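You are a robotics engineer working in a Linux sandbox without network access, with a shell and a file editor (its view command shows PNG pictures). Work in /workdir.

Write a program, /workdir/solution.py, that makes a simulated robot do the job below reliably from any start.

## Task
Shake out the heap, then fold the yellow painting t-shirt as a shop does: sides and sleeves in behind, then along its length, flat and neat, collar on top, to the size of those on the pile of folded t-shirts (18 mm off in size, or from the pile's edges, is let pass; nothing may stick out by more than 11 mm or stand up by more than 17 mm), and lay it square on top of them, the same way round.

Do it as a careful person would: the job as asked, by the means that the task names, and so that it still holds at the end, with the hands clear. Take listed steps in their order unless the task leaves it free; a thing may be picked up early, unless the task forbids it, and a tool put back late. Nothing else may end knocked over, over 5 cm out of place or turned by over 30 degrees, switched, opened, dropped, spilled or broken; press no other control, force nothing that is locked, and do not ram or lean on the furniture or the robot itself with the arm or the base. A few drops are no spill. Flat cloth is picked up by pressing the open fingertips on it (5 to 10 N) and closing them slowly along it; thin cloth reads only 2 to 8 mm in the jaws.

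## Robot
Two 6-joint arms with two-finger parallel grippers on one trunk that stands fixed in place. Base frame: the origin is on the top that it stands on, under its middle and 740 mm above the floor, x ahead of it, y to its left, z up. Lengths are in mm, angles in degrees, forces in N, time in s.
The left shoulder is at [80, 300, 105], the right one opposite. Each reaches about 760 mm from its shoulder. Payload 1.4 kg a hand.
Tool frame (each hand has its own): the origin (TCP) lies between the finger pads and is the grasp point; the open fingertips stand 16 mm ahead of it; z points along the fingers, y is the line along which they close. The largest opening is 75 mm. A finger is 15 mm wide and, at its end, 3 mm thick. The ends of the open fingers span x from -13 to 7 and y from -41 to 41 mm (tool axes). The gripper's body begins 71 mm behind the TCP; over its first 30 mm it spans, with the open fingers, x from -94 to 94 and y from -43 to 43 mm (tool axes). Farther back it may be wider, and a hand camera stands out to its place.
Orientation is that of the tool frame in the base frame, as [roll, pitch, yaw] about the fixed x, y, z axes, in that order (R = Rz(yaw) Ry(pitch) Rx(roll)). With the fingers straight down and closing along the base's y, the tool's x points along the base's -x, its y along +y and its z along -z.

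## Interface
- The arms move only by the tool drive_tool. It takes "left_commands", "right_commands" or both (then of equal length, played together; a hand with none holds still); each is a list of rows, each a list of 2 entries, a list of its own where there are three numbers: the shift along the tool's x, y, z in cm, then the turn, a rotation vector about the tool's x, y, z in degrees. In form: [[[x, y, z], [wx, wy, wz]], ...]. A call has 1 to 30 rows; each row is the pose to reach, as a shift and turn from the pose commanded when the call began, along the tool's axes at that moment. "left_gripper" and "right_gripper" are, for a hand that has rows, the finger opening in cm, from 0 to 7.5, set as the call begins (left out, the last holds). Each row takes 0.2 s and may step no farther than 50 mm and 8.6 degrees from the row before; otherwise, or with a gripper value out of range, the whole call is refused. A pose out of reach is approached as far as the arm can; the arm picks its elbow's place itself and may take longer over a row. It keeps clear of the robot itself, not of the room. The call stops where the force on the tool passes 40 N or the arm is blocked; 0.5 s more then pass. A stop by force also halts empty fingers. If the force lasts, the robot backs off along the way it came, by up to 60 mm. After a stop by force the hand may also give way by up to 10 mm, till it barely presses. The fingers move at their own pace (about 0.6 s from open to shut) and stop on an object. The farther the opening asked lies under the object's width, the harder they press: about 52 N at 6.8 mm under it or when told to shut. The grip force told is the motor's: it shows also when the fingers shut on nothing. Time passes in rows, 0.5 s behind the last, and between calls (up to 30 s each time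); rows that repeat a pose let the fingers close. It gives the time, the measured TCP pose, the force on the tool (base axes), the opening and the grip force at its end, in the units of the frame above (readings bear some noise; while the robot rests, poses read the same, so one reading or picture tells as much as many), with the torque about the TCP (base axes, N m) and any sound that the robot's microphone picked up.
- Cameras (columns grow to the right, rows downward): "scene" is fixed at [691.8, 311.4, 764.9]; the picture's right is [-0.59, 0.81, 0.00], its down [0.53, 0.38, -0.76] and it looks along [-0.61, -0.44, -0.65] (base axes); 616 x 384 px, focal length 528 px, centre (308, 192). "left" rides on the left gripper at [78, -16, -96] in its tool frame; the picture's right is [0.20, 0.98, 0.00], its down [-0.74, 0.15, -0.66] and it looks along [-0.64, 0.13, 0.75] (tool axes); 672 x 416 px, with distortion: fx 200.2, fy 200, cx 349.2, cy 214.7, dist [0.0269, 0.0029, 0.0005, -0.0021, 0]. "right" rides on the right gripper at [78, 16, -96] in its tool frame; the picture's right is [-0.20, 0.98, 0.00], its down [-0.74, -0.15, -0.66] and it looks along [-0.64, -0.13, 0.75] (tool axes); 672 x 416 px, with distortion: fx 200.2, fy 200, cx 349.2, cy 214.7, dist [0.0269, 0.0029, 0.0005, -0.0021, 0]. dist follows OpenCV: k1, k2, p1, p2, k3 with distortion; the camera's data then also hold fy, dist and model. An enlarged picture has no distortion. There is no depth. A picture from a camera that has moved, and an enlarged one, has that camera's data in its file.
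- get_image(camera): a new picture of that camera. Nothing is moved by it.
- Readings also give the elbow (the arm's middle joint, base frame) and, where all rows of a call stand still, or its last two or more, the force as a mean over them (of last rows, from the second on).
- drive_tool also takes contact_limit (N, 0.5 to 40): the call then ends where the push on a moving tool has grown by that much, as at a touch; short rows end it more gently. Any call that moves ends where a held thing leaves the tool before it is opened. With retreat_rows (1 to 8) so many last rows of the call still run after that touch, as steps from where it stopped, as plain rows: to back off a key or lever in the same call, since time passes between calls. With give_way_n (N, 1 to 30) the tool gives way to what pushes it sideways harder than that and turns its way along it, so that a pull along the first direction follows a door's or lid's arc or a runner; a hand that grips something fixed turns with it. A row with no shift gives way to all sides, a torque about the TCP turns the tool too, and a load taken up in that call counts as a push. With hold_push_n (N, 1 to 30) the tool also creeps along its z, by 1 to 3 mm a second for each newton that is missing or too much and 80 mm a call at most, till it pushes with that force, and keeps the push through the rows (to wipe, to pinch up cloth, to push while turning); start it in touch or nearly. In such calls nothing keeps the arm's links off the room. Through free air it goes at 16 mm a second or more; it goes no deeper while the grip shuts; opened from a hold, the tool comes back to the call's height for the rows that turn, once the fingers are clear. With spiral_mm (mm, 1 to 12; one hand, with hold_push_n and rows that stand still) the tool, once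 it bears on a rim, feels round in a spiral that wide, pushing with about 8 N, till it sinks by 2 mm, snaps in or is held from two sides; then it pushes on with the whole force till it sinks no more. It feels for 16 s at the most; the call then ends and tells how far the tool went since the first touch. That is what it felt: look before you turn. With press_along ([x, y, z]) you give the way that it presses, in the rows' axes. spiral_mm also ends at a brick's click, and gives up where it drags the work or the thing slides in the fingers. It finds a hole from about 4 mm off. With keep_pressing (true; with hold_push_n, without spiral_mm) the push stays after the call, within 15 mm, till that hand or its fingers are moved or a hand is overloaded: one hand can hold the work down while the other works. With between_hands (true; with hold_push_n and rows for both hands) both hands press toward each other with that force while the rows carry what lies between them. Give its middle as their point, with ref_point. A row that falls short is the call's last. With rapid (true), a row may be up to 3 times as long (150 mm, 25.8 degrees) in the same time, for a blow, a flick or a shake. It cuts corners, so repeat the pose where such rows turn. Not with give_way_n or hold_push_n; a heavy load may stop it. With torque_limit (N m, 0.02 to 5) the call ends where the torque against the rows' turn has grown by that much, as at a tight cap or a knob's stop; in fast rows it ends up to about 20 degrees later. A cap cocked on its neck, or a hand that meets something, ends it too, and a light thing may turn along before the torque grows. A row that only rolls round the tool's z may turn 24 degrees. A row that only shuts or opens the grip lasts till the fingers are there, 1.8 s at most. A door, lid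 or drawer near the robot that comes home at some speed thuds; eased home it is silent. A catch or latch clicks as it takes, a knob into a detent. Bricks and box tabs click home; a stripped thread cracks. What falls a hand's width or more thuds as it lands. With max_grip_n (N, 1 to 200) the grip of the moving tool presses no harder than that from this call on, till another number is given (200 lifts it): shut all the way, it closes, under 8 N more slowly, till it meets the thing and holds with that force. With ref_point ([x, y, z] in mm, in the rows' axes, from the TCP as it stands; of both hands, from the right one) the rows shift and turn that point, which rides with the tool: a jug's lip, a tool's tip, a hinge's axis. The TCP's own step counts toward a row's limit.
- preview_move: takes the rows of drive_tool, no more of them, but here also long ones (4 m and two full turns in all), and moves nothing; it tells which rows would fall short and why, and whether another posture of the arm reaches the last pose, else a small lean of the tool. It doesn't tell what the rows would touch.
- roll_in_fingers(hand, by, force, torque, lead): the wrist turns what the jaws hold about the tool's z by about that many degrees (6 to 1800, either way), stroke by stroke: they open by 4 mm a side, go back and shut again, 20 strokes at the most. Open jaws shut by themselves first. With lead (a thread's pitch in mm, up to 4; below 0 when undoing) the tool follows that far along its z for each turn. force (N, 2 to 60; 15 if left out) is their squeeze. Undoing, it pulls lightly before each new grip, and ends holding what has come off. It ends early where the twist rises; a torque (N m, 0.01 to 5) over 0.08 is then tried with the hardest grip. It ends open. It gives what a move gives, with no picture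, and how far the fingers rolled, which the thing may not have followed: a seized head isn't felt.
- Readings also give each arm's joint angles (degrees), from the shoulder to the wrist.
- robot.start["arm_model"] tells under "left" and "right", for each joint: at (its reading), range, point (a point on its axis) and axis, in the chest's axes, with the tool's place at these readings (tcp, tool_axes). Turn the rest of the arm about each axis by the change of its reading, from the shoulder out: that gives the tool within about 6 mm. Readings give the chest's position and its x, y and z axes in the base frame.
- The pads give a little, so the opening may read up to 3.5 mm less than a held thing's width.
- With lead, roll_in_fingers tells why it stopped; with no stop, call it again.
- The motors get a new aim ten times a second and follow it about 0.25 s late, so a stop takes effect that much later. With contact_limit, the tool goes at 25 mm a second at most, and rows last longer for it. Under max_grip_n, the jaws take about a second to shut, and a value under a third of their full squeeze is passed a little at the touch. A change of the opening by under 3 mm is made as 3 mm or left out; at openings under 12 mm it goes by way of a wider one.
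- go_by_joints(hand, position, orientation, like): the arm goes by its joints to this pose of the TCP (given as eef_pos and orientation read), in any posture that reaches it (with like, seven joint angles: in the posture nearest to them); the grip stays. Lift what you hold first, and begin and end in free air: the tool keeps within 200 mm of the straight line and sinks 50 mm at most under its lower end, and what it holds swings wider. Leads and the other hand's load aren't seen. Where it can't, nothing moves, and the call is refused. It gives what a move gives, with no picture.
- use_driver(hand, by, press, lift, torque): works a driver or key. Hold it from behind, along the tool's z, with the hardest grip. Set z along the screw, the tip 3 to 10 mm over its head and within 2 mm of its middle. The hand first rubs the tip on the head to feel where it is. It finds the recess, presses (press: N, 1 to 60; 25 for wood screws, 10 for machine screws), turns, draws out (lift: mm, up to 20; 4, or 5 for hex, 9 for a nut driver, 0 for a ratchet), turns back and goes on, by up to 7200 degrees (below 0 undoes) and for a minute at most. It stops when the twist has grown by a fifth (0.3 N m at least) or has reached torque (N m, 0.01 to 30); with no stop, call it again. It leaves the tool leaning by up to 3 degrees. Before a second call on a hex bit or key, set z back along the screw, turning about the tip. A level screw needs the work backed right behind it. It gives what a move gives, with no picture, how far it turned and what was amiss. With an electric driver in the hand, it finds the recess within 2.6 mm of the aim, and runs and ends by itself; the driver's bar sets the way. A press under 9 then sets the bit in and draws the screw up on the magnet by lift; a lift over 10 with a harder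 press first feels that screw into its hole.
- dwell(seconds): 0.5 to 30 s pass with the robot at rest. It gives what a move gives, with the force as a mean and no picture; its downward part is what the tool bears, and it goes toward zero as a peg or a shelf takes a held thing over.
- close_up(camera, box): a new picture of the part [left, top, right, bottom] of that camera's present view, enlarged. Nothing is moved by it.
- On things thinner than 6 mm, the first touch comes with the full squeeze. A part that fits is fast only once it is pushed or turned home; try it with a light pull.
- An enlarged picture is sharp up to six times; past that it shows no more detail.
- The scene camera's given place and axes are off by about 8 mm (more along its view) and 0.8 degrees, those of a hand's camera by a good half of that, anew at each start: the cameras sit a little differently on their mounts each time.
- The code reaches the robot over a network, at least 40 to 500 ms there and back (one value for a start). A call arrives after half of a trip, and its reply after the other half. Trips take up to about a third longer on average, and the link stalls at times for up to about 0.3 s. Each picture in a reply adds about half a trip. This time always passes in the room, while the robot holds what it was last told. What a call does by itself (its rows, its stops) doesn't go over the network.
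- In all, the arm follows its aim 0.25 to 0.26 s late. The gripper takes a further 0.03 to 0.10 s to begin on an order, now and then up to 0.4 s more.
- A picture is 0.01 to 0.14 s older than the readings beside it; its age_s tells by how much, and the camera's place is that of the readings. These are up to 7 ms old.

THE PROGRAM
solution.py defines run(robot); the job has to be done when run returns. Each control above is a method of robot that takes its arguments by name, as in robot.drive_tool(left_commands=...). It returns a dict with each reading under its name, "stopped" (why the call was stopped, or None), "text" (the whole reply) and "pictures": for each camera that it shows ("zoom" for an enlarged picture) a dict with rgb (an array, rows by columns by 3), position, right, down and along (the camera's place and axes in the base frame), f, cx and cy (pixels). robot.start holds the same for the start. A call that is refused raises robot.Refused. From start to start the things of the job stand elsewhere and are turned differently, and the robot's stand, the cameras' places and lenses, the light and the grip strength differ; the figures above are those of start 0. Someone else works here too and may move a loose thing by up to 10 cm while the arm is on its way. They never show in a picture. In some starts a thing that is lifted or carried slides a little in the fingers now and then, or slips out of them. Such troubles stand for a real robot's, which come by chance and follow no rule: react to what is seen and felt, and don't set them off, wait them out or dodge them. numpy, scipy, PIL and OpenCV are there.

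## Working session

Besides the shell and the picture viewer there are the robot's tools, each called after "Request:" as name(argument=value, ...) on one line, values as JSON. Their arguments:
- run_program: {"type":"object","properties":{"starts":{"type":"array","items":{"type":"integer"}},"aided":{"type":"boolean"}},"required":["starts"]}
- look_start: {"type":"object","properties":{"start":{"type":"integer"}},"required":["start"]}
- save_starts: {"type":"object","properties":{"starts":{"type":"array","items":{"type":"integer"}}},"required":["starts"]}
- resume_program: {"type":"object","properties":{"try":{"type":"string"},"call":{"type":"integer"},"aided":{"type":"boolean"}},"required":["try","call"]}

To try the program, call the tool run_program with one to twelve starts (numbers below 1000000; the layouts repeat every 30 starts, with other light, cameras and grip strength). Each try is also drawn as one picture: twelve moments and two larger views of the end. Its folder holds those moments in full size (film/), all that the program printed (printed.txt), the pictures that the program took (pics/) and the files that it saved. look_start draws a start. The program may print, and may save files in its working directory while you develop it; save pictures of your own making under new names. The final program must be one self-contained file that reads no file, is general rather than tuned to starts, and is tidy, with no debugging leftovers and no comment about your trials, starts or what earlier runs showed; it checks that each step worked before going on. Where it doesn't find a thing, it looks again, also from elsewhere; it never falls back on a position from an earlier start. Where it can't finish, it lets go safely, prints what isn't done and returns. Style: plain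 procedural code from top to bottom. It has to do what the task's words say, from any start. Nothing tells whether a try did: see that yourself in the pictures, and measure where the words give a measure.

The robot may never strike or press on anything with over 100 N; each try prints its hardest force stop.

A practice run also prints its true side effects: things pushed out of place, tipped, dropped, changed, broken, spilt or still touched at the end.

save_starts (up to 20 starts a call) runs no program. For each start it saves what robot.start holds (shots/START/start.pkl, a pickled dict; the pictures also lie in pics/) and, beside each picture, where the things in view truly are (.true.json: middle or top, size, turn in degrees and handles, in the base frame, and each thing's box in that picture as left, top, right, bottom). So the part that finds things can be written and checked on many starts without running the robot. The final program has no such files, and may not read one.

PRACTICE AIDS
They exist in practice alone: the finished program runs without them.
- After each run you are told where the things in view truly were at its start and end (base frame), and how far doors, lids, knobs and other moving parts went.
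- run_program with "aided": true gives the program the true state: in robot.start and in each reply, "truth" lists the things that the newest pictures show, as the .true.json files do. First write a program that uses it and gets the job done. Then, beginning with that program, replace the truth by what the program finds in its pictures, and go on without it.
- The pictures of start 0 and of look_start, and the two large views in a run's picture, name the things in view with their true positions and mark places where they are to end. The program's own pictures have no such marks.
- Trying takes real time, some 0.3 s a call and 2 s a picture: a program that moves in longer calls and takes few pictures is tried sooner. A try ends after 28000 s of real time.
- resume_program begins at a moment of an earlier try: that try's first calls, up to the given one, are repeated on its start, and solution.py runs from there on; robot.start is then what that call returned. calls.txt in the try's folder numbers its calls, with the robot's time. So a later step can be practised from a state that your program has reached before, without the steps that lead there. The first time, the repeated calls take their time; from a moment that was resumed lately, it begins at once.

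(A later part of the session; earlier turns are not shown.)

```bash
cd /workdir; cat tools/lib1.py tools/lib2.py
```

```text
import numpy as np
import cv2
from scipy.ndimage import gaussian_filter1d, maximum_filter1d
from scipy.spatial.transform import Rotation as Rot

HANDS = ("left", "right")
JOINTS = [0, 1, 3, 4, 5, 6]
TIP = 16
PILE_TOP = 41
TIME_LIMIT = 1500
TIME_LIMIT = 320  #dev
S = {}


def unit(v):
    return np.asarray(v, float) / max(np.linalg.norm(v), 1e-9)


def heading(v):
    return np.degrees(np.arctan2(v[1], v[0]))


def way(angle):
    return np.array([np.cos(np.radians(angle)), np.sin(np.radians(angle))])


def turn(axis, angle):
    k = np.array([[0, -axis[2], axis[1]], [axis[2], 0, -axis[0]], [-axis[1], axis[0], 0]])
    return np.eye(3) + np.sin(angle) * k + (1 - np.cos(angle)) * k @ k


def rotvec(R):
    return Rot.from_matrix(R).as_rotvec()


def fk(h, q):
    m = S["arm"][h]
    R, t, axes, points = np.eye(3), np.zeros(3), [], []
    for k in range(6):
        axes.append(R @ m["axis"][k])
        points.append(R @ m["point"][k] + t)
        Q = turn(m["axis"][k], np.radians(q[k] - m["at"][k]))
        t = t + R @ (m["point"][k] - Q @ m["point"][k])
        R = R @ Q
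    return R @ m["tcp"] + t, R @ m["tool"], np.array(axes), np.array(points)


def link_angles(m, p, R):
    """Closed-form angles of the six links for tool poses (any leading shape), and how far the arm is stretched."""
    wrist = p + R @ m["wrist"] - m["point"][0] * [1, 1, 0]
    az = np.arctan2(wrist[..., 1], wrist[..., 0])
    out = np.stack([np.cos(az), np.sin(az), 0 * az], -1)
    side = np.cross([0, 0, 1], out)
    hinge = np.cross(R[..., 2], side)
    hinge = hinge / np.maximum(np.linalg.norm(hinge, axis=-1, keepdims=True), 1e-9)
    link = np.cross(side, hinge)
    fore, upper, short = m["lengths"]
    r = np.sum((wrist - short * link) * out, -1) - m["shoulder"]
    z = (wrist - short * link)[..., 2] - m["point"][1][2]
    d = np.hypot(r, z)
    a2 = np.arctan2(r, z) - np.arccos(np.clip((upper ** 2 + d * d - fore ** 2) / (2 * upper * d), -1, 1))
    a3 = np.arccos(np.clip((d * d - upper ** 2 - fore ** 2) / (2 * upper * fore), -1, 1))
    a4 = np.pi / 2 - np.arctan2(link[..., 2], np.sum(link * out, -1)) - a2 - a3
    a5 = np.arcsin(np.sum(R[..., 2] * side, -1))
    a6 = np.arctan2(np.sum(hinge * R[..., 1], -1), -np.sum(hinge * R[..., 0], -1))
    return np.degrees(np.stack([az, a2, a3, a4, a5, a6], -1)), d / (upper + fore)


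def ik(h, p, R):
    """Joint angles for tool poses, and their least margin to the joints' limits in degrees."""
    m = S["arm"][h]
    angles, stretch = link_angles(m, p, R)
    q = m["at"] + m["sign"] * ((angles - m["angles"] + 180) % 360 - 180)
    margin = np.minimum(q - m["range"][:, 0], m["range"][:, 1] - q).min(-1)
    return q, np.minimum(margin, (0.999 - stretch) * 400)


def base_az(h, p):
    return heading(p[:2] - S["arm"][h]["point"][0][:2])


def base_distance(h, p):
    return np.linalg.norm(p[:2] - S["arm"][h]["point"][0][:2])


def ori(yaw, tilt=0, roll=0):
    """Fingers down, leaning by tilt toward yaw; with no roll the jaws close across that direction."""
    return Rot.from_euler("ZYZ", [yaw, 180 - tilt, roll], degrees=True).as_matrix()


def within_reach(h, p, R, margin=5):
    """The orientation nearest to R, leaned outward from the shoulder, that the arm can take at p."""
    az = np.radians(base_az(h, p))
    leans = Rot.from_rotvec(np.radians(np.arange(0, 131))[:, None] * [np.sin(az), -np.cos(az), 0]).as_matrix() @ R
    margins = ik(h, p, leans)[1]
    return leans[np.argmax(margins >= min(margin, margins.max()))]


def pose(h):
    r = S["last"]
    return np.array(r[h + "_eef_pos"], float), Rot.from_euler("xyz", r[h + "_orientation"], degrees=True).as_matrix()


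def joints(h):
    return np.array(S["last"][h + "_joint angles"], float)[JOINTS]


def drive(paths, grip=None, **options):
    """Plays the lists of poses, hand -> poses; tells whether they ran to their end."""
    tag = options.pop("tag", "")  #dev
    n = max(len(v) for v in paths.values())
    paths = {h: list(v) + [v[-1]] * (n - len(v)) for h, v in paths.items()}
    for first in range(0, n, 30):
        args = {}
        for h, poses in paths.items():
            p0, R0 = S["cmd"][h]
            args[h + "_commands"] = [[(R0.T @ (p - p0) / 10).tolist(), np.degrees(rotvec(R0.T @ R)).tolist()] for p, R in poses[first:first + 30]]
            if grip is not None:
                args[h + "_gripper"] = grip / 10
        S["last"] = S["robot"].drive_tool(**args, **options)
        for h, poses in paths.items():
            S["cmd"][h] = poses[first:first + 30][-1]
        show(tag)  #dev
        cut_short = S["last"]["stopped"] or "out of reach" in S["last"]["text"]
        if cut_short:
            settle(paths)
            return False
    return True


def settle(hands):
    for h in hands:
        S["cmd"][h] = pose(h)


def follow(curves, step=40, swing=7.5, hold=0, samples=40, **options):
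    """Moves the hands together along curves s -> pose, in the fewest rows that keep to step and swing."""
    grid = np.linspace(0, 1, samples + 1)
    dense = {h: [c(s) for s in grid] for h, c in curves.items()}
    cost = np.full(samples, 1e-6)
    for poses in dense.values():
        p, R = np.array([a[0] for a in poses]), Rot.from_matrix([a[1] for a in poses])
        cost = np.maximum.reduce([cost, np.linalg.norm(np.diff(p, axis=0), axis=1) / step, np.degrees((R[:-1].inv() * R[1:]).magnitude()) / swing])
    total = np.r_[0, np.cumsum(cost)]
    n = int(np.ceil(total[-1]))
    at = np.interp(np.minimum(np.arange(1, n + 1 + hold), n) * total[-1] / n, total, np.arange(samples + 1))
    first = np.minimum(at.astype(int), samples - 1)
    return drive({h: [between(d[i], d[i + 1], a - i) for i, a in zip(first, at)] for h, d in dense.items()}, **options)


def between(a, b, s):
    return a[0] + s * (b[0] - a[0]), a[1] @ Rot.from_rotvec(s * rotvec(a[1].T @ b[1])).as_matrix()


def aim(h, p, R):
    """The pose to command so that the fingertips are truly at p, turned as near to R as the arm allows."""
    p = np.asarray(p, float)
    error = tool_error(h, ik(h, p - TIP * R[:, 2], within_reach(h, p - TIP * R[:, 2], R))[0])
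    p = p - TIP * (error @ within_reach(h, p - TIP * R[:, 2], error.T @ R))[:, 2]
    return p, within_reach(h, p, error.T @ R)


def fingertips(h):
    p, R = pose(h)
    return p + TIP * (tool_error(h, joints(h)) @ R)[:, 2]


def hull_spheres(h, q):
    p, R, _, points = fk(h, q)
    hand = np.array([[0, 0, 0, 22], [0, 0, -45, 35], [50, 0, -90, 46], [0, 0, -95, 46], [-50, 0, -90, 46], [-44, 0, -150, 48], [85, 0, -100, 35]], float)
    links = [np.r_[a + s * (b - a), 48] for a, b in ((points[1], points[2]), (points[2], points[3])) for s in (0.25, 0.5, 0.75, 1)]
    return np.vstack([np.c_[p + hand[:, :3] @ R.T, hand[:, 3]], links, np.r_[p + R @ S["arm"][h]["wrist"], 50]])


def clearance(q):
    a, b = (hull_spheres(h, q[h]) for h in HANDS)
    return (np.linalg.norm(a[:, None, :3] - b[:, :3], axis=2) - a[:, None, 3] - b[:, 3]).min()


def move(*stations, **options):
    """Straight pieces through stations, each a dict hand -> (place of the fingertips, orientation)."""
    def curve(h):
        poses = [S["cmd"][h]] + [aim(h, *station[h]) for station in stations]

        def at(s):
            i = min(int(s * len(stations)), len(stations) - 1)
            p, R = between(poses[i], poses[i + 1], s * len(stations) - i)
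            return p, within_reach(h, p, R, 3) if s > 0 else R
        return at
    return follow({h: curve(h) for h in stations[0]}, samples=8 * len(stations), **options)


def step_through(*stations, **options):
    """Like move, but with a row of its own for each station, so that close stations are taken slowly."""
    paths = {h: [S["cmd"][h]] for h in stations[0]}
    for station in stations:
        goals = {h: aim(h, *goal) for h, goal in station.items()}
        n = int(1 + max(max(np.linalg.norm(p - paths[h][-1][0]) / 48, np.linalg.norm(rotvec(R.T @ paths[h][-1][1])) / 0.145)
                        for h, (p, R) in goals.items()))
        for h, goal in goals.items():
            paths[h] += [between(paths[h][-1], goal, (k + 1) / n) for k in range(n)]
    return drive({h: path[1:] for h, path in paths.items()}, **options)


def joint_line(h, q1):
    start, q0 = S["cmd"][h], joints(h)
    p0, R0 = fk(h, q0)[:2]
    dp, w = start[0] - p0, rotvec(R0.T @ start[1])

    def curve(s):
        p, R = fk(h, q0 + s * (np.asarray(q1) - q0))[:2]
        return p + (1 - s) * dp, R @ Rot.from_rotvec((1 - s) * w).as_matrix()
    return curve


def resync(hands):
    """In free air a hand rests near its command; a wide gap means that the command was lost track of."""
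    settle([h for h in hands if np.linalg.norm(S["cmd"][h][0] - pose(h)[0]) > 7 or np.linalg.norm(rotvec(S["cmd"][h][1].T @ pose(h)[1])) > 0.035])


def swing_to(goals, step=70, swing=16, **options):
    resync(goals)
    curves = {h: joint_line(h, ik(h, *aim(h, *g))[0] if len(g) == 2 else g) for h, g in goals.items()}
    return follow(curves, step=step, swing=swing, rapid=True, **options)


def still(hands, n=1, **options):
    return drive({h: [S["cmd"][h]] * n for h in hands}, **options)


def begin(robot):
    S.update(robot=robot, last=robot.start, arm={}, held={}, misses=0, polished=0)
    dev_begin(robot)  #dev
    chest = np.array([0, 0, round(robot.start["chest position"][2])])
    for h in HANDS:
        m = robot.start["arm_model"][h]
        axis = np.array(m["axis"], float)[JOINTS]
        S["arm"][h] = dict(at=np.array(m["at"], float)[JOINTS], range=np.array(m["range"], float)[JOINTS],
                           axis=axis / np.linalg.norm(axis, axis=1)[:, None], point=np.array(m["point"], float)[JOINTS] + chest,
                           tcp=np.array(m["tcp"], float) + chest, tool=Rot.from_matrix(np.array(m["tool_axes"]).T).as_matrix())
        m = S["arm"][h]
        point, axis = m["point"], m["axis"]
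        wrist = point[5] + axis[5] * ((point[4] - point[5]) @ axis[5])
        m["wrist"] = m["tool"].T @ (wrist - m["tcp"])
        m["shoulder"] = np.linalg.norm((point[1] - point[0])[:2])
        m["lengths"] = np.linalg.norm([point[3] - point[2], point[2] - point[1], wrist - point[3]], axis=1)
        m["angles"] = link_angles(m, m["tcp"], m["tool"])[0]
        m["sign"] = np.sign([axis[0][2], 1, 1, 1, axis[4] @ np.cross(m["tool"][:, 2], axis[1]), axis[5] @ m["tool"][:, 2]])
    S["cmd"] = {h: pose(h) for h in HANDS}
    S["offsets"] = {h: np.zeros(6) for h in HANDS}


# ---------------------------------------------------------------- cameras

FINGERS = {"left": [(283, 172), (295, 172), (298, 300), (300, 325), (385, 325), (394, 190), (414, 190), (520, 340), (520, 416), (135, 416), (135, 300)],
           "right": [(280, 196), (298, 196), (312, 315), (395, 315), (392, 176), (408, 176), (528, 290), (528, 416), (174, 416), (174, 345)]}
OVERVIEW = {"left": np.array([-1., -8, 66, 81, 47, 99]), "right": np.array([0., -5, 67, 83, 51, 95])}
CLOSE = {"left": np.array([6., -7, 82, 82, 60, 98]), "right": np.array([-12., -12, 88, 82, 54, 89])}
LEFTWARD = dict(OVERVIEW, left=np.array([-76., -11, 87, 82, 65, 104]))
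SPREAD = np.radians([1.0, 3, 3, 3.5, 0.4, 0.4])
X0, Y0, CELL, SHAPE = 680, 660, 2.0, (370, 570)


def pixel_rays(pic, uv):
    K = np.array([[pic["f"], 0, pic["cx"]], [0, pic.get("fy", pic["f"]), pic["cy"]], [0, 0, 1]])
    xy = cv2.undistortPoints(np.asarray(uv, float).reshape(-1, 1, 2) + 0.5, K, np.asarray(pic.get("dist", np.zeros(5)), float)).reshape(-1, 2)
    d = np.c_[xy, np.ones(len(xy))] @ pic["axes"].T
    return d / np.linalg.norm(d, axis=1)[:, None]


def project(pic, points):
    d = (points - pic["position"]) @ pic["axes"]
    z = np.maximum(d[..., 2], 1e-3)
    x, y = np.clip(d[..., 0] / z, -9, 9), np.clip(d[..., 1] / z, -9, 9)
    k = pic.get("dist", np.zeros(5))
    r2 = x * x + y * y
    g = 1 + k[0] * r2 + k[1] * r2 * r2
    u = pic["cx"] - 0.5 + pic["f"] * (x * g + 2 * k[2] * x * y + k[3] * (r2 + 2 * x * x))
    v = pic["cy"] - 0.5 + pic.get("fy", pic["f"]) * (y * g + k[2] * (r2 + 2 * y * y) + 2 * k[3] * x * y)
    return u.astype(np.float32), v.astype(np.float32)


def finger_mask(h):
    return cv2.dilate(cv2.fillPoly(np.zeros((416, 672), np.uint8), [np.array(FINGERS[h])], 1), disc(4)) > 0


def edge_planes(pic):
    grey = cv2.cvtColor(pic["rgb"], cv2.COLOR_RGB2GRAY)
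    found = cv2.createLineSegmentDetector(cv2.LSD_REFINE_STD, 0.8, 0.8, 1.2).detect((255 * (grey / 255) ** 0.6).astype(np.uint8))[0]
    ends = np.zeros((0, 4)) if found is None else found.reshape(-1, 4)
    rgb = pic["rgb"].astype(float)
    skip = cv2.dilate((pic["blocked"] | is_yellow(rgb) | is_red(rgb)).astype(np.uint8), np.ones((9, 9), np.uint8))
    u, v = np.clip((ends[:, :2] + ends[:, 2:]) / 2, 0, [grey.shape[1] - 1, grey.shape[0] - 1]).astype(int).T
    ends = ends[(np.linalg.norm(ends[:, :2] - ends[:, 2:], axis=1) > 18) & (skip[v, u] == 0)]
    if not len(ends):
        return np.zeros((0, 3)), np.zeros(0)
    normals = np.cross(pixel_rays(pic, ends[:, :2]), pixel_rays(pic, ends[:, 2:]))
    size = np.linalg.norm(normals, axis=1)
    return normals / size[:, None], size


def error_axes(h, q):
    p, R, axes, points = fk(h, q)
    sag = axes[1] * np.radians(0.003) * (np.linalg.norm((p - points[0])[:2]) - 400)
    return np.c_[axes[0], axes[1], axes[4], R[:, 2], R[:, 0], R[:, 1]], sag


def square_up(views, x, spread, rounds=12):
    for k in range(rounds):
        H, g, score = np.diag(spread ** -2.0), -x / spread ** 2, 0
        for normals, size, basis, fixed in views:
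            m = normals @ Rot.from_rotvec(basis @ x + fixed).as_matrix().T
            nearest = np.abs(m).argmin(1)
            r = m[np.arange(len(m)), nearest]
            sigma = (0.002 + 0.0012 / size) * (1 + 3 * 0.6 ** k)
            w = 1 / sigma ** 2 / (1 + (r / sigma / 2) ** 2) ** 2
            J = np.cross(m, np.eye(3)[nearest]) @ basis
            H, g = H + J.T @ (J * w[:, None]), g - J.T @ (w * r)
            score += np.sum(np.minimum(size, 0.5) * np.exp(-(r / 0.012) ** 2))
        x = x + np.linalg.solve(H, g)
    return x, score - 0.03 * np.sum((x / spread) ** 2)


def calibrate(h):
    views = S["edges"][h]
    grid = np.radians(np.arange(-9, 9.1, 1.0))
    tries = np.zeros((len(grid) ** 3, 6))
    tries[:, 1:4] = np.stack(np.meshgrid(grid, grid, grid), -1).reshape(-1, 3)
    score = 0
    for normals, size, basis, fixed in views:
        R = Rot.from_rotvec(tries @ basis.T + fixed).as_matrix()
        r = np.abs(R @ normals.T).min(1)
        score = score + np.exp(-(r / 0.018) ** 2) @ np.minimum(size, 0.5)
    S["offsets"][h] = max((square_up(views, tries[i], SPREAD) for i in np.argsort(-score)[:8]), key=lambda t: t[1])[0]


def tool_error(h, q):
    basis, sag = error_axes(h, q)
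    return Rot.from_rotvec(basis[:, :4] @ S["offsets"][h][:4] + sag).as_matrix()


def prepare(cam, pic):
    pic = dict(pic, cam=cam, position=np.array(pic["position"], float))
    pic["axes"] = Rot.from_matrix(np.array([pic["right"], pic["down"], pic["along"]]).T).as_matrix()
    pic["blocked"] = finger_mask(cam) if cam in HANDS and "dist" in pic else np.zeros(pic["rgb"].shape[:2], bool)
    return pic


def note_edges(h, pic=None):
    pic = prepare(h, pic or S["robot"].get_image(camera=h)["pictures"][h])
    S["edges"][h].append(edge_planes(pic) + error_axes(h, joints(h)))
    return pic


def correct(h, pic, refine=True):
    basis, sag = error_axes(h, joints(h))
    w = basis @ S["offsets"][h] + sag
    if refine:
        w = w + square_up([edge_planes(pic) + (np.eye(3), w)], np.zeros(3), np.radians([0.3] * 3), 6)[0]
    R, tcp = Rot.from_rotvec(w).as_matrix(), pose(h)[0]
    return dict(pic, axes=R @ pic["axes"], position=tcp + R @ (pic["position"] - tcp))


def photo(h):
    r = S["robot"].get_image(camera=h)
    if r.get("truth"): S["last"]["truth"] = r["truth"]  #dev
    return correct(h, prepare(h, r["pictures"][h]))


def is_yellow(rgb):
    r, g, b = np.moveaxis(rgb + 3.0, -1, 0)
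    return (b < 0.52 * g) & (g > 0.6 * r) & (g < 0.98 * r) & (g > 25)


def is_red(rgb):
    r, g, b = np.moveaxis(rgb + 3.0, -1, 0)
    return (g < 0.58 * r) & (b < 0.58 * r) & (b > 0.55 * g) & (r > 60)


def cells(z=0):
    x, y = np.meshgrid(X0 - CELL * np.arange(SHAPE[0]), Y0 - CELL * np.arange(SHAPE[1]), indexing="ij")
    return np.stack([x, y, np.full(SHAPE, float(z))], -1)


def to_cell(p):
    p = np.asarray(p, float)
    return np.stack([(Y0 - p[..., 1]) / CELL, (X0 - p[..., 0]) / CELL], -1)


def from_cell(c):
    c = np.asarray(c, float)
    return np.stack([X0 - CELL * c[..., 1], Y0 - CELL * c[..., 0]], -1)


def plan_view(pic, z=3):
    u, v = project(pic, cells(z))
    free = (~pic["blocked"]).astype(np.uint8)
    free[:4], free[-2:], free[:, :2], free[:, -2:] = 0, 0, 0, 0
    return cv2.remap(pic["rgb"], u, v, cv2.INTER_LINEAR), cv2.remap(free, u, v, cv2.INTER_NEAREST) > 0


def merge(pics, z=3):
    """Plan picture and the shirt's outline: what every camera that sees a spot takes for the shirt."""
    yes, no, colour, weight = np.zeros(SHAPE, bool), np.zeros(SHAPE, bool), 0, 0
    for pic in pics:
        rgb, free = plan_view(pic, z)
        own = fill(is_yellow(rgb.astype(float)) & free)
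        yes, no = yes | own, no | (free & ~own)
        colour, weight = colour + rgb * free[..., None].astype(float), weight + free[..., None]
    mask = cv2.morphologyEx((yes & ~no).astype(np.uint8), cv2.MORPH_CLOSE, disc(4))
    return (colour / np.maximum(weight, 1)).astype(np.uint8), fill(mask)


def disc(r):
    return cv2.getStructuringElement(cv2.MORPH_ELLIPSE, (2 * r + 1, 2 * r + 1))


def fill(mask):
    """The largest blob, with its holes filled."""
    outlines = cv2.findContours(mask.astype(np.uint8), cv2.RETR_EXTERNAL, cv2.CHAIN_APPROX_NONE)[0]
    return cv2.drawContours(np.zeros(mask.shape, np.uint8), sorted(outlines, key=cv2.contourArea)[-1:], -1, 1, -1) > 0


def outline(mask):
    return from_cell(max(cv2.findContours(mask.astype(np.uint8), cv2.RETR_EXTERNAL, cv2.CHAIN_APPROX_NONE)[0], key=len)[:, 0])


def look(poses=OVERVIEW, z=3):
    """Takes both hands up and clear, and gives the plan picture at height z with the shirt's outline."""
    for attempt in range(4):
        arrived = swing_to(poses, grip=75, hold=1, tag="look")
        if arrived and all(np.abs(joints(h) - poses[h]).max() < 4 for h in HANDS):
            break
        if not arrived:
            for h in HANDS:
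                p, R = fk(h, [0, 10, 65, 70, 90, 0])[:2]
                angles = Rot.from_matrix(R).as_euler("xyz", degrees=True)
                S["last"] = S["robot"].go_by_joints(hand=h, position=p.tolist(), orientation=angles.tolist())
                show("home")  #dev
            settle(HANDS)
    pics = [photo(h) for h in HANDS]
    dev_look(pics, z)  #dev
    return merge(pics, z)


def set_up_cameras():
    S["edges"] = {h: [] for h in HANDS}
    for h in HANDS:
        note_edges(h, S["robot"].start["pictures"][h])
    pic, (p, R) = prepare("left", S["robot"].start["pictures"]["left"]), pose("left")
    S["mount"] = dict(pic, position=R.T @ (pic["position"] - p), axes=R.T @ pic["axes"])
    for q in [{h: np.array([0., 0, 65, 70, 90, roll]) for h in HANDS} for roll in (-80, 0)] + [OVERVIEW]:
        swing_to(q, hold=1, tag="calib")
        for h in HANDS:
            note_edges(h)
    for h in HANDS:
        calibrate(h)
        log("offsets", h, np.degrees(S["offsets"][h]).round(1))  #dev
```

```bash
cd /workdir; cat tools/lib3.py tools/lib4.py
```

```text
# ---------------------------------------------------------------- handling the cloth

def camera_clear(h, p, yaw):
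    """The turn nearest to yaw at which the hand's camera stays off the arm's own shoulder."""
    az, r = base_az(h, p), base_distance(h, p)
    least = np.degrees(np.arccos(np.clip((r * r + 78 ** 2 - 106 ** 2) / (2 * 78 * r), -1, 1)))
    return az + np.copysign(np.clip(abs(yaw - az), least, 104), yaw - az)


def hand_yaw(h, p, jaw, later=0):
    """Of the two turns of the hand that close the jaws along jaw, the one that leaves the wrist most room."""
    az = base_az(h, p) - later / 2
    return az + (jaw - 90 - az + 90) % 180 - 90


def upright(h, p, yaw):
    return ori(camera_clear(h, p, yaw))


def leaning(yaw, lean):
    """The hand turned by yaw, its fingers pointing down and, by as many degrees as lean is long, along lean."""
    return Rot.from_rotvec([lean[1], -lean[0], 0], degrees=True).as_matrix() @ ori(yaw)


def easy_lean(h, p, yaw, lean):
    """As much of the lean as the arm can give at p without strain."""
    for share in (1, 0.8, 0.6, 0.4, 0.2):
        R = leaning(yaw, share * lean)
        q, margin = ik(h, p - TIP * R[:, 2], within_reach(h, p - TIP * R[:, 2], R))
        if margin > 4 and q[1] > -55 and abs(q[0]) < 95 and q[2] < 160:
            return R
    return ori(yaw)


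def holds(h):
    return 0.9 < S["last"][h + "_opening"] < 30


def support(p):
    """The height of what lies under that place: the pile or the table."""
    return PILE_TOP * np.all(np.abs(in_frame(p, S["pile"])) < S["pile"][2] + 15)


def press_on(targets, z, width):
    """Comes down from above and presses the open fingertips on the cloth; targets are hand -> (place, orientation)."""
    def at(height):
        return {h: (np.r_[p, support(p) + z + height], R) for h, (p, R) in targets.items()}
    if not swing_to(at(75), grip=width, hold=1, tag="over"):
        return False
    for h in targets:
        S["cmd"][h] = (S["cmd"][h][0] + [0.7, 0.7, 0] * (pose(h)[0] - S["cmd"][h][0]), S["cmd"][h][1])
    step_through(at(32), at(12), at(5), at(-1), tag="press")
    return True


def pinch(targets, z=0, width=36):
    """Pinches the cloth and tells which hands hold it."""
    if not press_on(targets, z, width):
        return []
    still(targets, 1, grip=0, max_grip_n=45, tag="shut")
    return [h for h in targets if holds(h)]


def true_turn(h):
    return tool_error(h, joints(h)) @ S["cmd"][h][1]


def lift_off(hands):
    move({h: (fingertips(h) + [0, 0, 70], true_turn(h)) for h in hands}, step=45, tag="off")


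def let_go(hands, width=36):
    still(hands, 1, grip=width, tag="open")
    lift_off(hands)


def stand_aside(h):
    q = np.array([-25., 0, 65, 70, 90, 0])
    if np.abs(joints(h) - q).max() > 5:
        swing_to({h: q}, grip=75, tag="aside")


def other(h):
    return HANDS[h == "left"]


def slide(h, p, shift, z=2, jaw=0):
    """Presses one hand on the cloth and slides it along."""
    R = upright(h, p + shift, hand_yaw(h, p + shift, jaw))
    if press_on({h: (p, R)}, z + 1, 24):
        z += support(p)
        move({h: (np.r_[p + shift, z], R)}, step=20, hold=1, tag="slide")
        step_through({h: (np.r_[p + shift, z + 15], R)}, {h: (np.r_[p + shift, z + 78], R)}, tag="off")


def shake(hands, stroke):
    def curve(h, p0, R0):
        def at(s):
            p = p0 + np.array(stroke) * np.sin(2 * np.pi * s) ** 2
            return p, within_reach(h, p, R0, 3)
        return at
    follow({h: curve(h, *S["cmd"][h]) for h in hands}, step=np.linalg.norm(stroke) / 1.95, swing=22, rapid=True, tag="shake")


def lag():
    """How far the taut cloth keeps the hands from going apart as told."""
    return sum(s * (S["cmd"][h][0] - pose(h)[0])[1] for h, s in zip(HANDS, (1, -1)))


def swivel_of(grips):
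    return (90 - heading(grips["left"][0] - grips["right"][0]) + 180) % 360 - 180


def spread_out(grips, hem_chance, by="corners"):
    """Lifts the shirt by two places, draws it taut, shakes it and drags it out on the table; tells how it was laid.

    Held by the hem it is laid "in", toward the robot, else "out", away from it. Held by its top it is laid
    gently, so that the hem doesn't roll under."""
    swivel = swivel_of(grips)
    yaws = {h: hand_yaw(h, p, jaw, swivel) for h, (p, jaw) in grips.items()}
    got = pinch({h: (p, upright(h, p, yaws[h])) for h, (p, jaw) in grips.items()})
    half, y, lay = np.linalg.norm(grips["left"][0] - grips["right"][0]) / 2 - 10, -25, "out"
    yaws = {h: np.clip(yaws[h] + swivel, *limits) for h, limits in zip(HANDS, ((-90, 45), (-45, 90)))}

    def nearest(z):
        return max(115, 60 + np.sqrt(max((140 + z / 6) ** 2 - (300 - abs(y) - half) ** 2, 0)))

    def pair(x, z):
        places = {h: np.array([max(x, nearest(z)), y + s * half, z]) for h, s in zip(HANDS, (1, -1))}
        return {h: (p, upright(h, p, yaws[h])) for h, p in places.items()}

    def both():
        return all(holds(h) for h in HANDS)
    if got:
        move({h: (np.r_[grips[h][0], 60], true_turn(h)) for h in HANDS}, step=45, tag="lift")
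    if not both() and hem_chance > 0.3 and S["misses"] < 2:
        S["misses"] += 1
        if got:
            move({h: (np.r_[grips[h][0], 12], true_turn(h)) for h in HANDS}, step=45, tag="back")
        let_go(HANDS)
        return "missed"
    S["misses"] = 0
    if both():
        move(pair(340, 200), pair(380, 380), step=48, swing=8.2, tag="up")
    while both() and lag() < 12 and half < 250:
        half = min(half + (20 if hem_chance > 0.3 and half < 180 else 28), 265)
        move(pair(380, 380), hold=1, tag="stretch")
    if both():
        half -= max(lag() - 8, 0) / 2
        lay = "in" if half < 200 and hem_chance > (0.15 if 145 < half < 182 else 0.5) else "out"
        if lay == "in":
            y = np.clip(S["pile_edge"] - 270, -70, -15)
        else:
            y = max(min(0, min(S["pile_edge"] - 45, 105 if by == "side" else 999) - half), half - 360)
        log("half", round(half), lay, round(y))  #dev
        move(pair(380, 505 if lay == "in" or half < 140 else 440), step=48, swing=8.2, tag="high")
        shake(HANDS, (-110, 0, -20))
    if lay == "in":
        x = nearest(8)
        path = [(570, 490), (570, 330), (440, 150), (x + 130, 85), (x + 35, 50)]
        ending = [(x + 52, 10), (x + 52, 8), (x + 25, 8), (x, 8)]
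    else:
        drop = np.interp(half, [120, 160], [500, 375])
        x = max(nearest(drop), 220)
        gently = [(x, max(drop, 430))] + [(x + s * (500 - x), t * drop) for s, t in ((0, 1), (0.45, 0.72), (0.8, 0.36))]
        path = (gently if by == "top" else [(220, 420), (220, 330), (350, 150)]) + [(485, 22)]
        ending = [(502, 8)]
    if both():
        move(*[pair(*station) for station in path], step=48, swing=8.2, tag="lay")
    if both():
        half -= max(lag() - 6, 0) / 2
        step_through(*[pair(*station) for station in ending], tag="down")
    got = [h for h in HANDS if holds(h)]
    if len(got) == 1:
        hang_out(got[0])
        return "one"
    S["held"] = {h: fingertips(h)[:2] for h in got}
    let_go(HANDS)
    return lay if got else "dropped"


def hang_out(h):
    """Lifts the shirt by one place, shakes it and drags it out across the table."""
    side = 1 if h == "left" else -1
    stand_aside(other(h))

    def at(y, z, yaw):
        return {h: (np.array([320, y, z]), ori(-side * yaw))}
    move(at(-60, 300, 50), at(-60 - 130 * side, 510, 50), step=48, swing=8.2, tag="up")
    shake([h], (0, 110 * side, -20))
    end = min(-60 + 220 * side, S["pile_edge"] - 70)
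    move(at(-60 - 150 * side, 400, 50), at(-60 + 10 * side, 150, 40), at(end, 10, 20), step=48, swing=8.2, tag="lay")
    S["held"] = {h: np.array([320, end])}
    let_go([h])


def grip_at(mask, p, inset, across=True):
    """Where and how to pinch the shirt at the part of its outline nearest to p: (place, direction of the jaws)."""
    points, edge = mask_points(mask), outline(mask)
    p = edge[np.argmin(np.linalg.norm(edge - p, axis=1))]
    near = points[np.linalg.norm(points - p, axis=1) < 50]
    d = unit(near.mean(0) - p)
    narrow = len(near) * CELL ** 2 < 1500
    return p + (inset + 5 * narrow) * d, heading(d) + 90 * (narrow or not across)


def can_pinch(h, p, yaw):
    """The joint angles for a pinch at p, or None where the hand can't pinch there."""
    tcp, R = aim(h, np.r_[p, 0], upright(h, p, yaw))
    q, margin = ik(h, tcp, R)
    return q if margin >= 3 and R[2, 2] < -0.82 and 100 < p[0] < 535 and base_distance(h, p) > 128 else None


def room_for(grips):
    """Tells whether both hands reach their grips and keep clear of each other on the way."""
    swivel = swivel_of(grips)
    q = {h: can_pinch(h, p, hand_yaw(h, p, jaw, swivel)) for h, (p, jaw) in grips.items()}
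    if abs(swivel) > 115 or any(v is None for v in q.values()):
        return False
    return all(clearance({h: OVERVIEW[h] + s * (q[h] - OVERVIEW[h]) for h in HANDS}) > 62 for s in (1, 0.9, 0.75, 0.5))


def two_grips(mask, left, right, shift=0):
    """Grips near two places of the outline that the hands can take together once the shirt has been shifted."""
    for inset in (20 + 7 * S["misses"], 37):
        for across in ((True, True), (True, False), (False, True), (False, False)):
            grips = {}
            for h, corner, a in zip(HANDS, (left, right), across):
                p, jaw = grip_at(mask, corner, inset, a)
                grips[h] = (p + shift, jaw if base_distance(h, p + shift) < 510 else base_az(h, p + shift) + 90)
            if room_for(grips):
                return grips
    return None


def seen_from_edge(mask, left, right):
    """The frame of the line between two corners, its second axis pointing into the shirt, and the outline in that frame."""
    middle, across = (left + right) / 2, unit(left - right)
    inward = way(heading(across) + 90)
    inward *= np.sign((mask_points(mask).mean(0) - middle) @ inward)
    return (middle, across, inward), in_frame(even(outline(mask), 2), (middle, np.array([across, inward])))


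def like_hem(mask, a, b):
    """Tells whether the outline between two corners is straight, square at its ends and as wide as the hem."""
    u, v = seen_from_edge(mask, a, b)[1]
    edge = np.array([v[np.abs(u - at) < 4].min(initial=999) for at in np.linspace(-140, 140, 9)])
    sides = np.array([[side_at(u, v, s, at, 4) for s in (1, -1)] for at in (30, 50, 70)])
    return max(np.ptp(edge), abs(edge.mean()), np.ptp(sides, axis=0).max()) < 16.5 and np.all(np.abs(sides.sum(1) - 335) < 31)


def hem_grips(mask, left, right):
    """Shallow grips across a straight edge between two corners, so that no flap is left to roll under."""
    (middle, across, inward), (u, v) = seen_from_edge(mask, left, right)
    sides = [(s * u > 110) & (s * u < 215) & (v > 15) & (v < 45) for s in (1, -1)]
    if not all(side.any() for side in sides):
        return None
    at = np.linspace(np.median(u[sides[0]]) - 20, np.median(u[sides[1]]) + 20, 9)
    edge = np.array([v[np.abs(u - a) < 4].min(initial=999) for a in at])
    if np.ptp(edge) > 28 or abs(edge.mean()) > 30 or not 255 < np.ptp(at) < 335:
        return None
    bite = 9 + 7 * S["misses"]
    grips = {h: (middle + at[k] * across + (edge[k] + bite) * inward, heading(inward)) for h, k in zip(HANDS, (0, -1))}
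    return grips if room_for(grips) and all(base_distance(h, p) < 540 for h, (p, jaw) in grips.items()) else None


# ---------------------------------------------------------------- reading the shirt's outline

def even(edge, step=4.0):
    """The outline in even steps, anticlockwise as seen from above."""
    if np.sum(edge[:, 0] * np.roll(edge[:, 1], -1) - edge[:, 1] * np.roll(edge[:, 0], -1)) < 0:
        edge = edge[::-1]
    edge = gaussian_filter1d(edge, 1.5, axis=0, mode="wrap")
    loop = np.vstack([edge, edge[:1]])
    s = np.r_[0, np.cumsum(np.linalg.norm(np.diff(loop, axis=0), axis=1))]
    at = np.arange(0, s[-1] - step / 2, step)
    return np.c_[np.interp(at, s, loop[:, 0]), np.interp(at, s, loop[:, 1])]


def corner_indices(edge, span=9, least=32):
    before, after = edge - np.roll(edge, span, 0), np.roll(edge, -span, 0) - edge
    bend = (heading(after.T) - heading(before.T) + 180) % 360 - 180
    return np.flatnonzero((bend > least) & (bend >= maximum_filter1d(bend, 13, mode="wrap")))


def mask_points(mask):
    return from_cell(np.argwhere(mask)[:, ::-1])


def area(mask):
    return mask.sum() * CELL ** 2


def in_frame(points, frame):
    """Places as (across, along) from a frame's origin; a frame begins with its origin and its two axes."""
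    return np.moveaxis((points[..., :2] - frame[0]) @ frame[1].T, -1, 0)


def axes_along(angle):
    return np.array([way(angle + 90), way(angle)])


def paint_area(rgb, mask):
    """How much of the blue and green paint on the shirt's front is in view, in square millimetres."""
    inner = cv2.erode(mask.astype(np.uint8), disc(8)) > 0
    r, g, b = np.moveaxis(rgb + 3.0, -1, 0)
    return np.sum(inner & (g / r > np.median((g / r)[mask]) + 0.16)) * CELL ** 2


def shirt_frame(mask, a, b):
    """The middle of the hem, the axes across and along the body, and the body's half width."""
    edge, origin = even(outline(mask)), (a + b) / 2
    axes = np.array([way(heading(a - b)), way(heading(b - a) + 90)])
    for _ in range(3):
        u, v = axes @ (edge - origin).T
        sides = [(s * u > 60) & (v > 45) & (v < 230) for s in (1, -1)]
        if min(side.sum() for side in sides) < 15:
            return None
        lines = np.array([np.polyfit(v[side], u[side], 1) for side in sides])
        slope, offset = lines.mean(0)
        origin = origin + offset * axes[0] + np.median(v[(np.abs(u - offset) < 80) & (v < 120)]) * axes[1]
        axes = axes_along(heading(axes[1] + slope * axes[0]))
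    return origin, axes, np.polyval(lines[0] - lines[1], 140) / 2


def fit_box(mask):
    """The middle of a roughly square-cornered outline, its axes across and along, and its half sizes."""
    edge = even(outline(mask), 2)
    centre, _, angle = cv2.minAreaRect(edge.astype(np.float32))
    centre, angle = np.array(centre), (angle + 45) % 90 - 45
    for _ in range(3):
        axes = axes_along(angle)
        u, v = in_frame(edge, (centre, axes))
        between_ends = np.abs(v) < 0.35 * np.ptp(v)
        (slope, left), (other_slope, right) = (np.polyfit(v[k], u[k], 1) for k in (between_ends & (u > 0), between_ends & (u < 0)))
        near, far = np.percentile(v[np.abs(u) < 0.35 * np.ptp(u)], [10, 85])
        centre = centre + np.array([left + right, near + far]) / 2 @ axes
        angle += np.degrees(slope + other_slope) / 2
    return centre, axes_along(angle), np.array([left - right, far - near]) / 2 + CELL / 2


def side_at(u, v, side, at, reach=6):
    """How far out the outline lies on one side (1 left, -1 right) about that place along the shirt."""
    return (side * u[np.abs(v - at) < reach]).max(initial=0)
```

```bash
cd /workdir; cat tools/lib5.py tools/lib6.py
```

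```text
# Half of the flat shirt, across and along from the middle of its hem, and its hem corners, cuffs and shoulders.
HALF = np.array([(0, 0), (172, 0), (172, 285), (222, 272), (268, 362), (176, 462), (58, 486), (0, 470)], np.float32)
MARKS = np.array([(172, 0), (-172, 0), (255, 335), (-255, 335), (176, 455), (-176, 455)], float)
# How near a hold by two of these marks (or by any other place, last) comes to a flat shirt.
WORTH = np.array([[0.0, 1.0, 0.5, 0.3, 0.5, 0.3, 0.15],
                  [1.0, 0.0, 0.3, 0.5, 0.3, 0.5, 0.15],
                  [0.5, 0.3, 0.0, 0.7, 0.0, 0.6, 0.2],
                  [0.3, 0.5, 0.7, 0.0, 0.6, 0.0, 0.2],
                  [0.5, 0.3, 0.0, 0.6, 0.0, 0.5, 0.15],
                  [0.3, 0.5, 0.6, 0.0, 0.5, 0.0, 0.15],
                  [0.15, 0.15, 0.2, 0.2, 0.15, 0.15, 0.05]])


def pattern(step, least, most):
    """Places on the flat shirt that lie between least and most from its edge."""
    shape = np.vstack([HALF, HALF[-2:0:-1] * np.float32([-1, 1])])
    grid = np.stack(np.meshgrid(np.arange(-270.0, 271, step), np.arange(0.0, 490, step)), -1).reshape(-1, 2)
    return grid[[least <= cv2.pointPolygonTest(shape, tuple(p), True) < most for p in grid]]


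def hung(points, a, b, span, depth):
    """Where places of the flat shirt come to lie, along and below the line of two grips, when it hangs by a and b."""
    e, length = unit(b - a), np.linalg.norm(b - a)
    along, below = (points - a) @ e, (points - a) @ [-e[1], e[0]]
    beyond = along - np.clip(along, 0, length)
    return np.c_[(along - beyond) * span / length + 0.4 * beyond, depth * np.sqrt(below ** 2 + 0.7 * beyond ** 2)]


def creases(rgb, mask):
    inner = cv2.erode(mask.astype(np.uint8), disc(4))
    return np.minimum(cv2.morphologyEx(np.log(rgb[..., 0] + np.float32(10)), cv2.MORPH_BLACKHAT, disc(3)), 0.3) * inner, inner.astype(np.float32)


def guess_marks(rgb, mask, corners, held):
    """Fits the hanging pattern to a shirt that was laid down from two grips: the likely places of its marks, with weights."""
    start, span = held["left"], np.linalg.norm(held["right"] - held["left"])
    e = unit(held["right"] - start)
    axes = np.array([e, np.sign((mask_points(mask).mean(0) - start) @ [e[1], -e[0]]) * np.array([e[1], -e[0]])])
    grid = np.float32(to_cell(start + np.stack(np.meshgrid(np.arange(-120, 720, 10), np.arange(-10, 550, 10)), -1) @ axes))
    seen = cv2.remap(mask.astype(np.uint8), grid, None, cv2.INTER_NEAREST)
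    seen[0] = 0
    dark, inner = (cv2.GaussianBlur(im, (0, 0), 5) for im in creases(rgb, mask))
    rough = cv2.remap(dark / (inner + 0.05), grid, None, cv2.INTER_LINEAR)
    rough = (rough - rough[seen > 0].mean()) / rough[seen > 0].std() * seen

    def draw(points):
        im = np.zeros(seen.shape, np.uint8)
        im[tuple(np.clip(np.int32(np.round((points + [120, 10]) / 10)), 0, [83, 55]).T[::-1])] = 1
        return cv2.morphologyEx(im, cv2.MORPH_CLOSE, np.ones((3, 3), np.uint8)) > 0

    def distance(im):
        return np.minimum(cv2.distanceTransform(np.uint8(im == 0), cv2.DIST_L2, 3), 6)
    cloth, spots, outside = pattern(10, 2, 999), pattern(27, 4, 40), distance(seen)
    sleeve = np.abs(cloth[:, 0]) > 176
    costs, places = [], []
    for a in spots[spots[:, 0] >= 0]:
        for b in spots[np.abs(np.linalg.norm(spots - a, axis=1) - span) < 62]:
            for depth in (0.7, 0.8, 0.9):
                points, marks = hung(cloth, a, b, span, depth), start + hung(MARKS, a, b, span, depth) @ axes
                body, upper = draw(points[~sleeve]), draw(points[sleeve | (cloth[:, 1] > 330)])
                costs.append(2.5 * outside[body & ~upper].sum() + (outside - 1.2 * rough)[upper].sum() + 1.35 * distance(body | upper)[seen > 0].sum()
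                             + 1.9 * np.minimum(np.linalg.norm(marks[:2, None] - corners, axis=2).min(1), 70).sum()
                             + 0.4 * abs(np.linalg.norm(b - a) - span) + 870 * depth)
                places.append(marks)
    if not costs:
        return np.zeros((0, 6, 2)), np.zeros(0)
    best = np.argsort(costs)[:150]
    weights = np.exp((min(costs) - np.array(costs)[best]) / 100)
    return np.array(places)[best], weights / weights.sum()


def promising_pairs(rgb, mask, held):
    """Pairs of the outline's corners, the best to lift by first: (corner, corner, chance that they are the hem's)."""
    edge = even(outline(mask))
    corners = edge[corner_indices(edge, 9, 35)]
    hull = cv2.approxPolyDP(cv2.convexHull(edge.astype(np.float32)), 12, True)[:, 0]
    corners = np.array(list(corners) + [p for p in hull if not any(np.linalg.norm(p - c) < 40 for c in corners)], float)
    gaps = np.linalg.norm(corners[:, None] - corners, axis=2)
    worth, hem = 0.2 * gaps / 500, 0 * gaps
    if len(held) == 2:
        places, weights = guess_marks(rgb, mask, corners, held)
        away = np.linalg.norm(places[:, None] - corners[:, None], axis=3)
        near = np.exp(-(away / 75) ** 2 - (away - away.min(1, keepdims=True)) / 25)
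        share = np.concatenate([near, np.full(near.shape[:2] + (1,), 0.12)], 2)
        share /= share.sum(2, keepdims=True)
        worth = 0.3 * worth + np.einsum("k,kia,ab,kjb->ij", weights, share, WORTH, share, optimize=True)
        hem = np.einsum("k,ki,kj->ij", weights, share[..., 0], share[..., 1])
        again = np.linalg.norm(corners[:, None] - list(held.values()), axis=2).min(1) < 70
        worth[np.ix_(again, again)] *= 0.3
    bulk = np.sum(np.linalg.norm(mask_points(mask) - corners[:, None], axis=2) < 50, 1) * CELL ** 2
    sharp = np.clip(1.5 - bulk / 3500, 0.4, 1)
    worth = worth * np.outer(sharp, sharp)
    for i, j in zip(*np.nonzero(np.triu(np.abs(gaps - 330) < 50))):
        if like_hem(mask, corners[i], corners[j]):
            worth[i, j] += 0.6
            hem[i, j] += 0.55
    order = sorted(zip(*np.nonzero(np.triu(gaps > 230))), key=lambda ij: -worth[ij])
    return [(corners[i], corners[j], hem[i, j] + hem[j, i]) for i, j in order]


# ---------------------------------------------------------------- shaking out

def shake_by_one(mask):
    """Shakes the shirt out by a place that stands far out from its middle and was not held last."""
    edge = outline(mask)
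    score = np.linalg.norm(edge - mask_points(mask).mean(0), axis=1)
    for held in S["held"].values():
        score -= 1000 * (np.linalg.norm(edge - held, axis=1) < 80)
    for k in np.argsort(-score)[::5]:
        p, jaw = grip_at(mask, edge[k], 24 + 12 * (S["misses"] % 4))
        for h in (HANDS if p[1] > -40 else HANDS[::-1]):
            yaw = hand_yaw(h, p, jaw)
            if can_pinch(h, p, yaw) is not None:
                stand_aside(other(h))
                if pinch({h: (p, upright(h, p, yaw))}, width=46):
                    S["misses"] = 0
                    hang_out(h)
                else:
                    S["misses"] += 1
                    let_go([h])
                return


def corner_toward(mask, p, direction, reach):
    """Of the outline near p, the place that stands out farthest in that direction."""
    edge = even(outline(mask))
    return edge[np.argmax(edge @ unit(direction) - 10 * np.maximum(np.linalg.norm(edge - p, axis=1) - reach, 0))]


def grips_on(mask, a, b, hem_chance, either=True):
    """Grips at two corners, the first for the left hand unless either hand may take it."""
    orders = [(a, b)] if not either else [(a, b), (b, a)] if a[1] > b[1] else [(b, a), (a, b)]
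    for left, right in orders:
        grips = (hem_chance > 0.3 and hem_grips(mask, left, right)) or two_grips(mask, left, right)
        if grips:
            return grips
    return None


def shift_for(mask, a, b, either):
    """The shortest slide after which the hands can take two corners together: (hand, where to press, shift)."""
    inner, y = mask_points(cv2.erode(mask.astype(np.uint8), disc(12))), mask_points(mask)[:, 1]
    shifts = sorted((np.array([dx, dy]) for dx in (0, -35, -70) for dy in (0, -45, 45, -90, 90, -135, 135, -180, 180)), key=np.linalg.norm)
    for shift in shifts[1:] if len(inner) else []:
        if (shift[1] > 0 and y.max() + shift[1] > S["pile_edge"] - 15) or (shift[1] < 0 and y.min() + shift[1] < -420):
            continue
        if two_grips(mask, a, b, shift) or (either and two_grips(mask, b, a, shift)):
            shift = shift + 20 * unit(shift)
            for p in inner[np.argsort(np.linalg.norm(inner - (a + b) / 2 - 150 * unit(shift), axis=1))[:3000:150]]:
                h = "left" if p[1] + shift[1] / 2 > 0 else "right"
                if all(can_pinch(h, q, hand_yaw(h, p + shift, 0)) is not None for q in (p, p + shift)):
                    return h, p, shift
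    return None


def take_pair(mask, a, b, hem_chance, either=True):
    """Grips at two corners, if need be after sliding the shirt to where the hands have room; gives its outline as well."""
    for attempt in range(3):
        grips = grips_on(mask, a, b, hem_chance, either)
        plan = not grips and attempt < 2 and shift_for(mask, a, b, either)
        if not plan:
            return mask, grips
        h, p, shift = plan
        log("shift", p.round(), shift.round())  #dev
        stand_aside(other(h))
        slide(h, p, shift)
        S["held"] = {hand: place + shift for hand, place in S["held"].items()}
        middle = (a + b) / 2
        outward = unit(middle - mask_points(mask).mean(0))
        mask = look()[1]
        a, b = (corner_toward(mask, c + shift, outward + unit(c - middle), 60) for c in (a, b))


def flaw_of(rgb, mask, frame):
    """How far the shirt is from lying flat with both sleeves out; under 1 it is fit to be folded."""
    u, v = in_frame(cells(), frame)
    halves = [np.ptp(u[mask & (np.abs(v - at) < 5)]) / 2 for at in (60, 120, 180, 220)]
    sleeves = [(s * u[mask & (v > 230)]).max() - frame[2] for s in (1, -1)]
    short = min(458, 572 - frame[0][0]) - v[mask].max()
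    dark, inner = creases(rgb, mask)
    rough = 100 * np.mean(dark[(inner > 0) & (np.abs(u) < 140) & (v > 40) & (v < 400)] > 0.07)
    flaws = [(174 - min(halves)) / 12, (max(halves[:3]) - 176) / 10, 22 / max(min(sleeves), 1), short / 13, rough / 1.1, abs(heading(frame[1][1])) / 10]
    log("flaws", np.int32(halves), np.int32(sleeves), "x0", round(frame[0][0]), round(v[mask].max()), round(rough, 1), round(heading(frame[1][1])), np.round(flaws, 1))  #dev
    return max(flaws)


def cuffs(mask, frame):
    edge = even(outline(mask))
    u, v = in_frame(edge, frame)
    return [edge[np.argmax(side * u + 0.35 * v - 1000 * ((v < 250) | (edge[:, 0] > 535)))] for side in (1, -1)]


def flatten(laid):
    """Shakes the shirt out until it lies flat on its front, its hem toward the robot; gives its outline and frame."""
    tries = 0
    while S["last"]["clock"] < TIME_LIMIT:
        S["name"] = laid  #dev
        for poses in (OVERVIEW, CLOSE, LEFTWARD):
            rgb, mask = look(poses)
            if area(mask) > 5000:
                break
        else:
            return None
        grips, hem_chance, by = None, 0, "corners"
        frame = shirt_frame(mask, S["held"]["left"], S["held"]["right"]) if laid == "in" else None
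        if frame and frame[2] > 145 and in_frame(mask_points(mask), frame)[1].max() > 340:
            tries = 0
            log("paint", paint_area(rgb, mask))  #dev
            if paint_area(rgb, mask) > 120:
                # Hung by one side and then by the hem, it comes to lie on its other face.
                corner, by = corner_toward(mask, S["held"]["left"], frame[1][0] - frame[1][1], 60), "side"
                for at in (340, 370, 300, 260):
                    grips = grips or two_grips(mask, corner, frame[0] + [frame[2] + 10, at] @ frame[1])
            elif flaw_of(rgb, mask, frame) < 1 + 0.15 * S["polished"]:
                return mask, frame
            else:
                S["polished"] += 1
                (mask, grips), by = take_pair(mask, *cuffs(mask, frame), 0), "top"
        elif laid == "side":
            far, hem_chance = S["held"]["left"], 1
            mask, grips = take_pair(mask, corner_toward(mask, far - [290, 0], [-1, 0.8], 110), corner_toward(mask, far, [1, 1], 60), 1, False)
        elif laid == "top":
            points, hem_chance = mask_points(mask), 0.6
            mask, grips = take_pair(mask, *[corner_toward(mask, points.mean(0), [-1, 0.7 * s], 400) for s in (1, -1)], hem_chance)
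        elif area(mask) > 30000:
            for n, (a, b, hem_chance) in enumerate(promising_pairs(rgb, mask, S["held"])[:12]):
                if n == 0 and tries > (9 if hem_chance > 0.3 else 6):
                    break
                if n == 0 and len(S["held"]) == 2:
                    mask, grips = take_pair(mask, a, b, hem_chance)
                else:
                    grips = grips_on(mask, a, b, hem_chance)
                if grips:
                    break
        tries += 1
        if not grips:
            shake_by_one(mask)
            laid, tries = "one", 0
            continue
        log("grips", round(hem_chance, 2), {h: (np.int32(g[0]).tolist(), round(g[1])) for h, g in grips.items()})  #dev
        result = spread_out(grips, hem_chance, by)
        if result != "missed":
            laid = by if result == "out" else result
    return None
```

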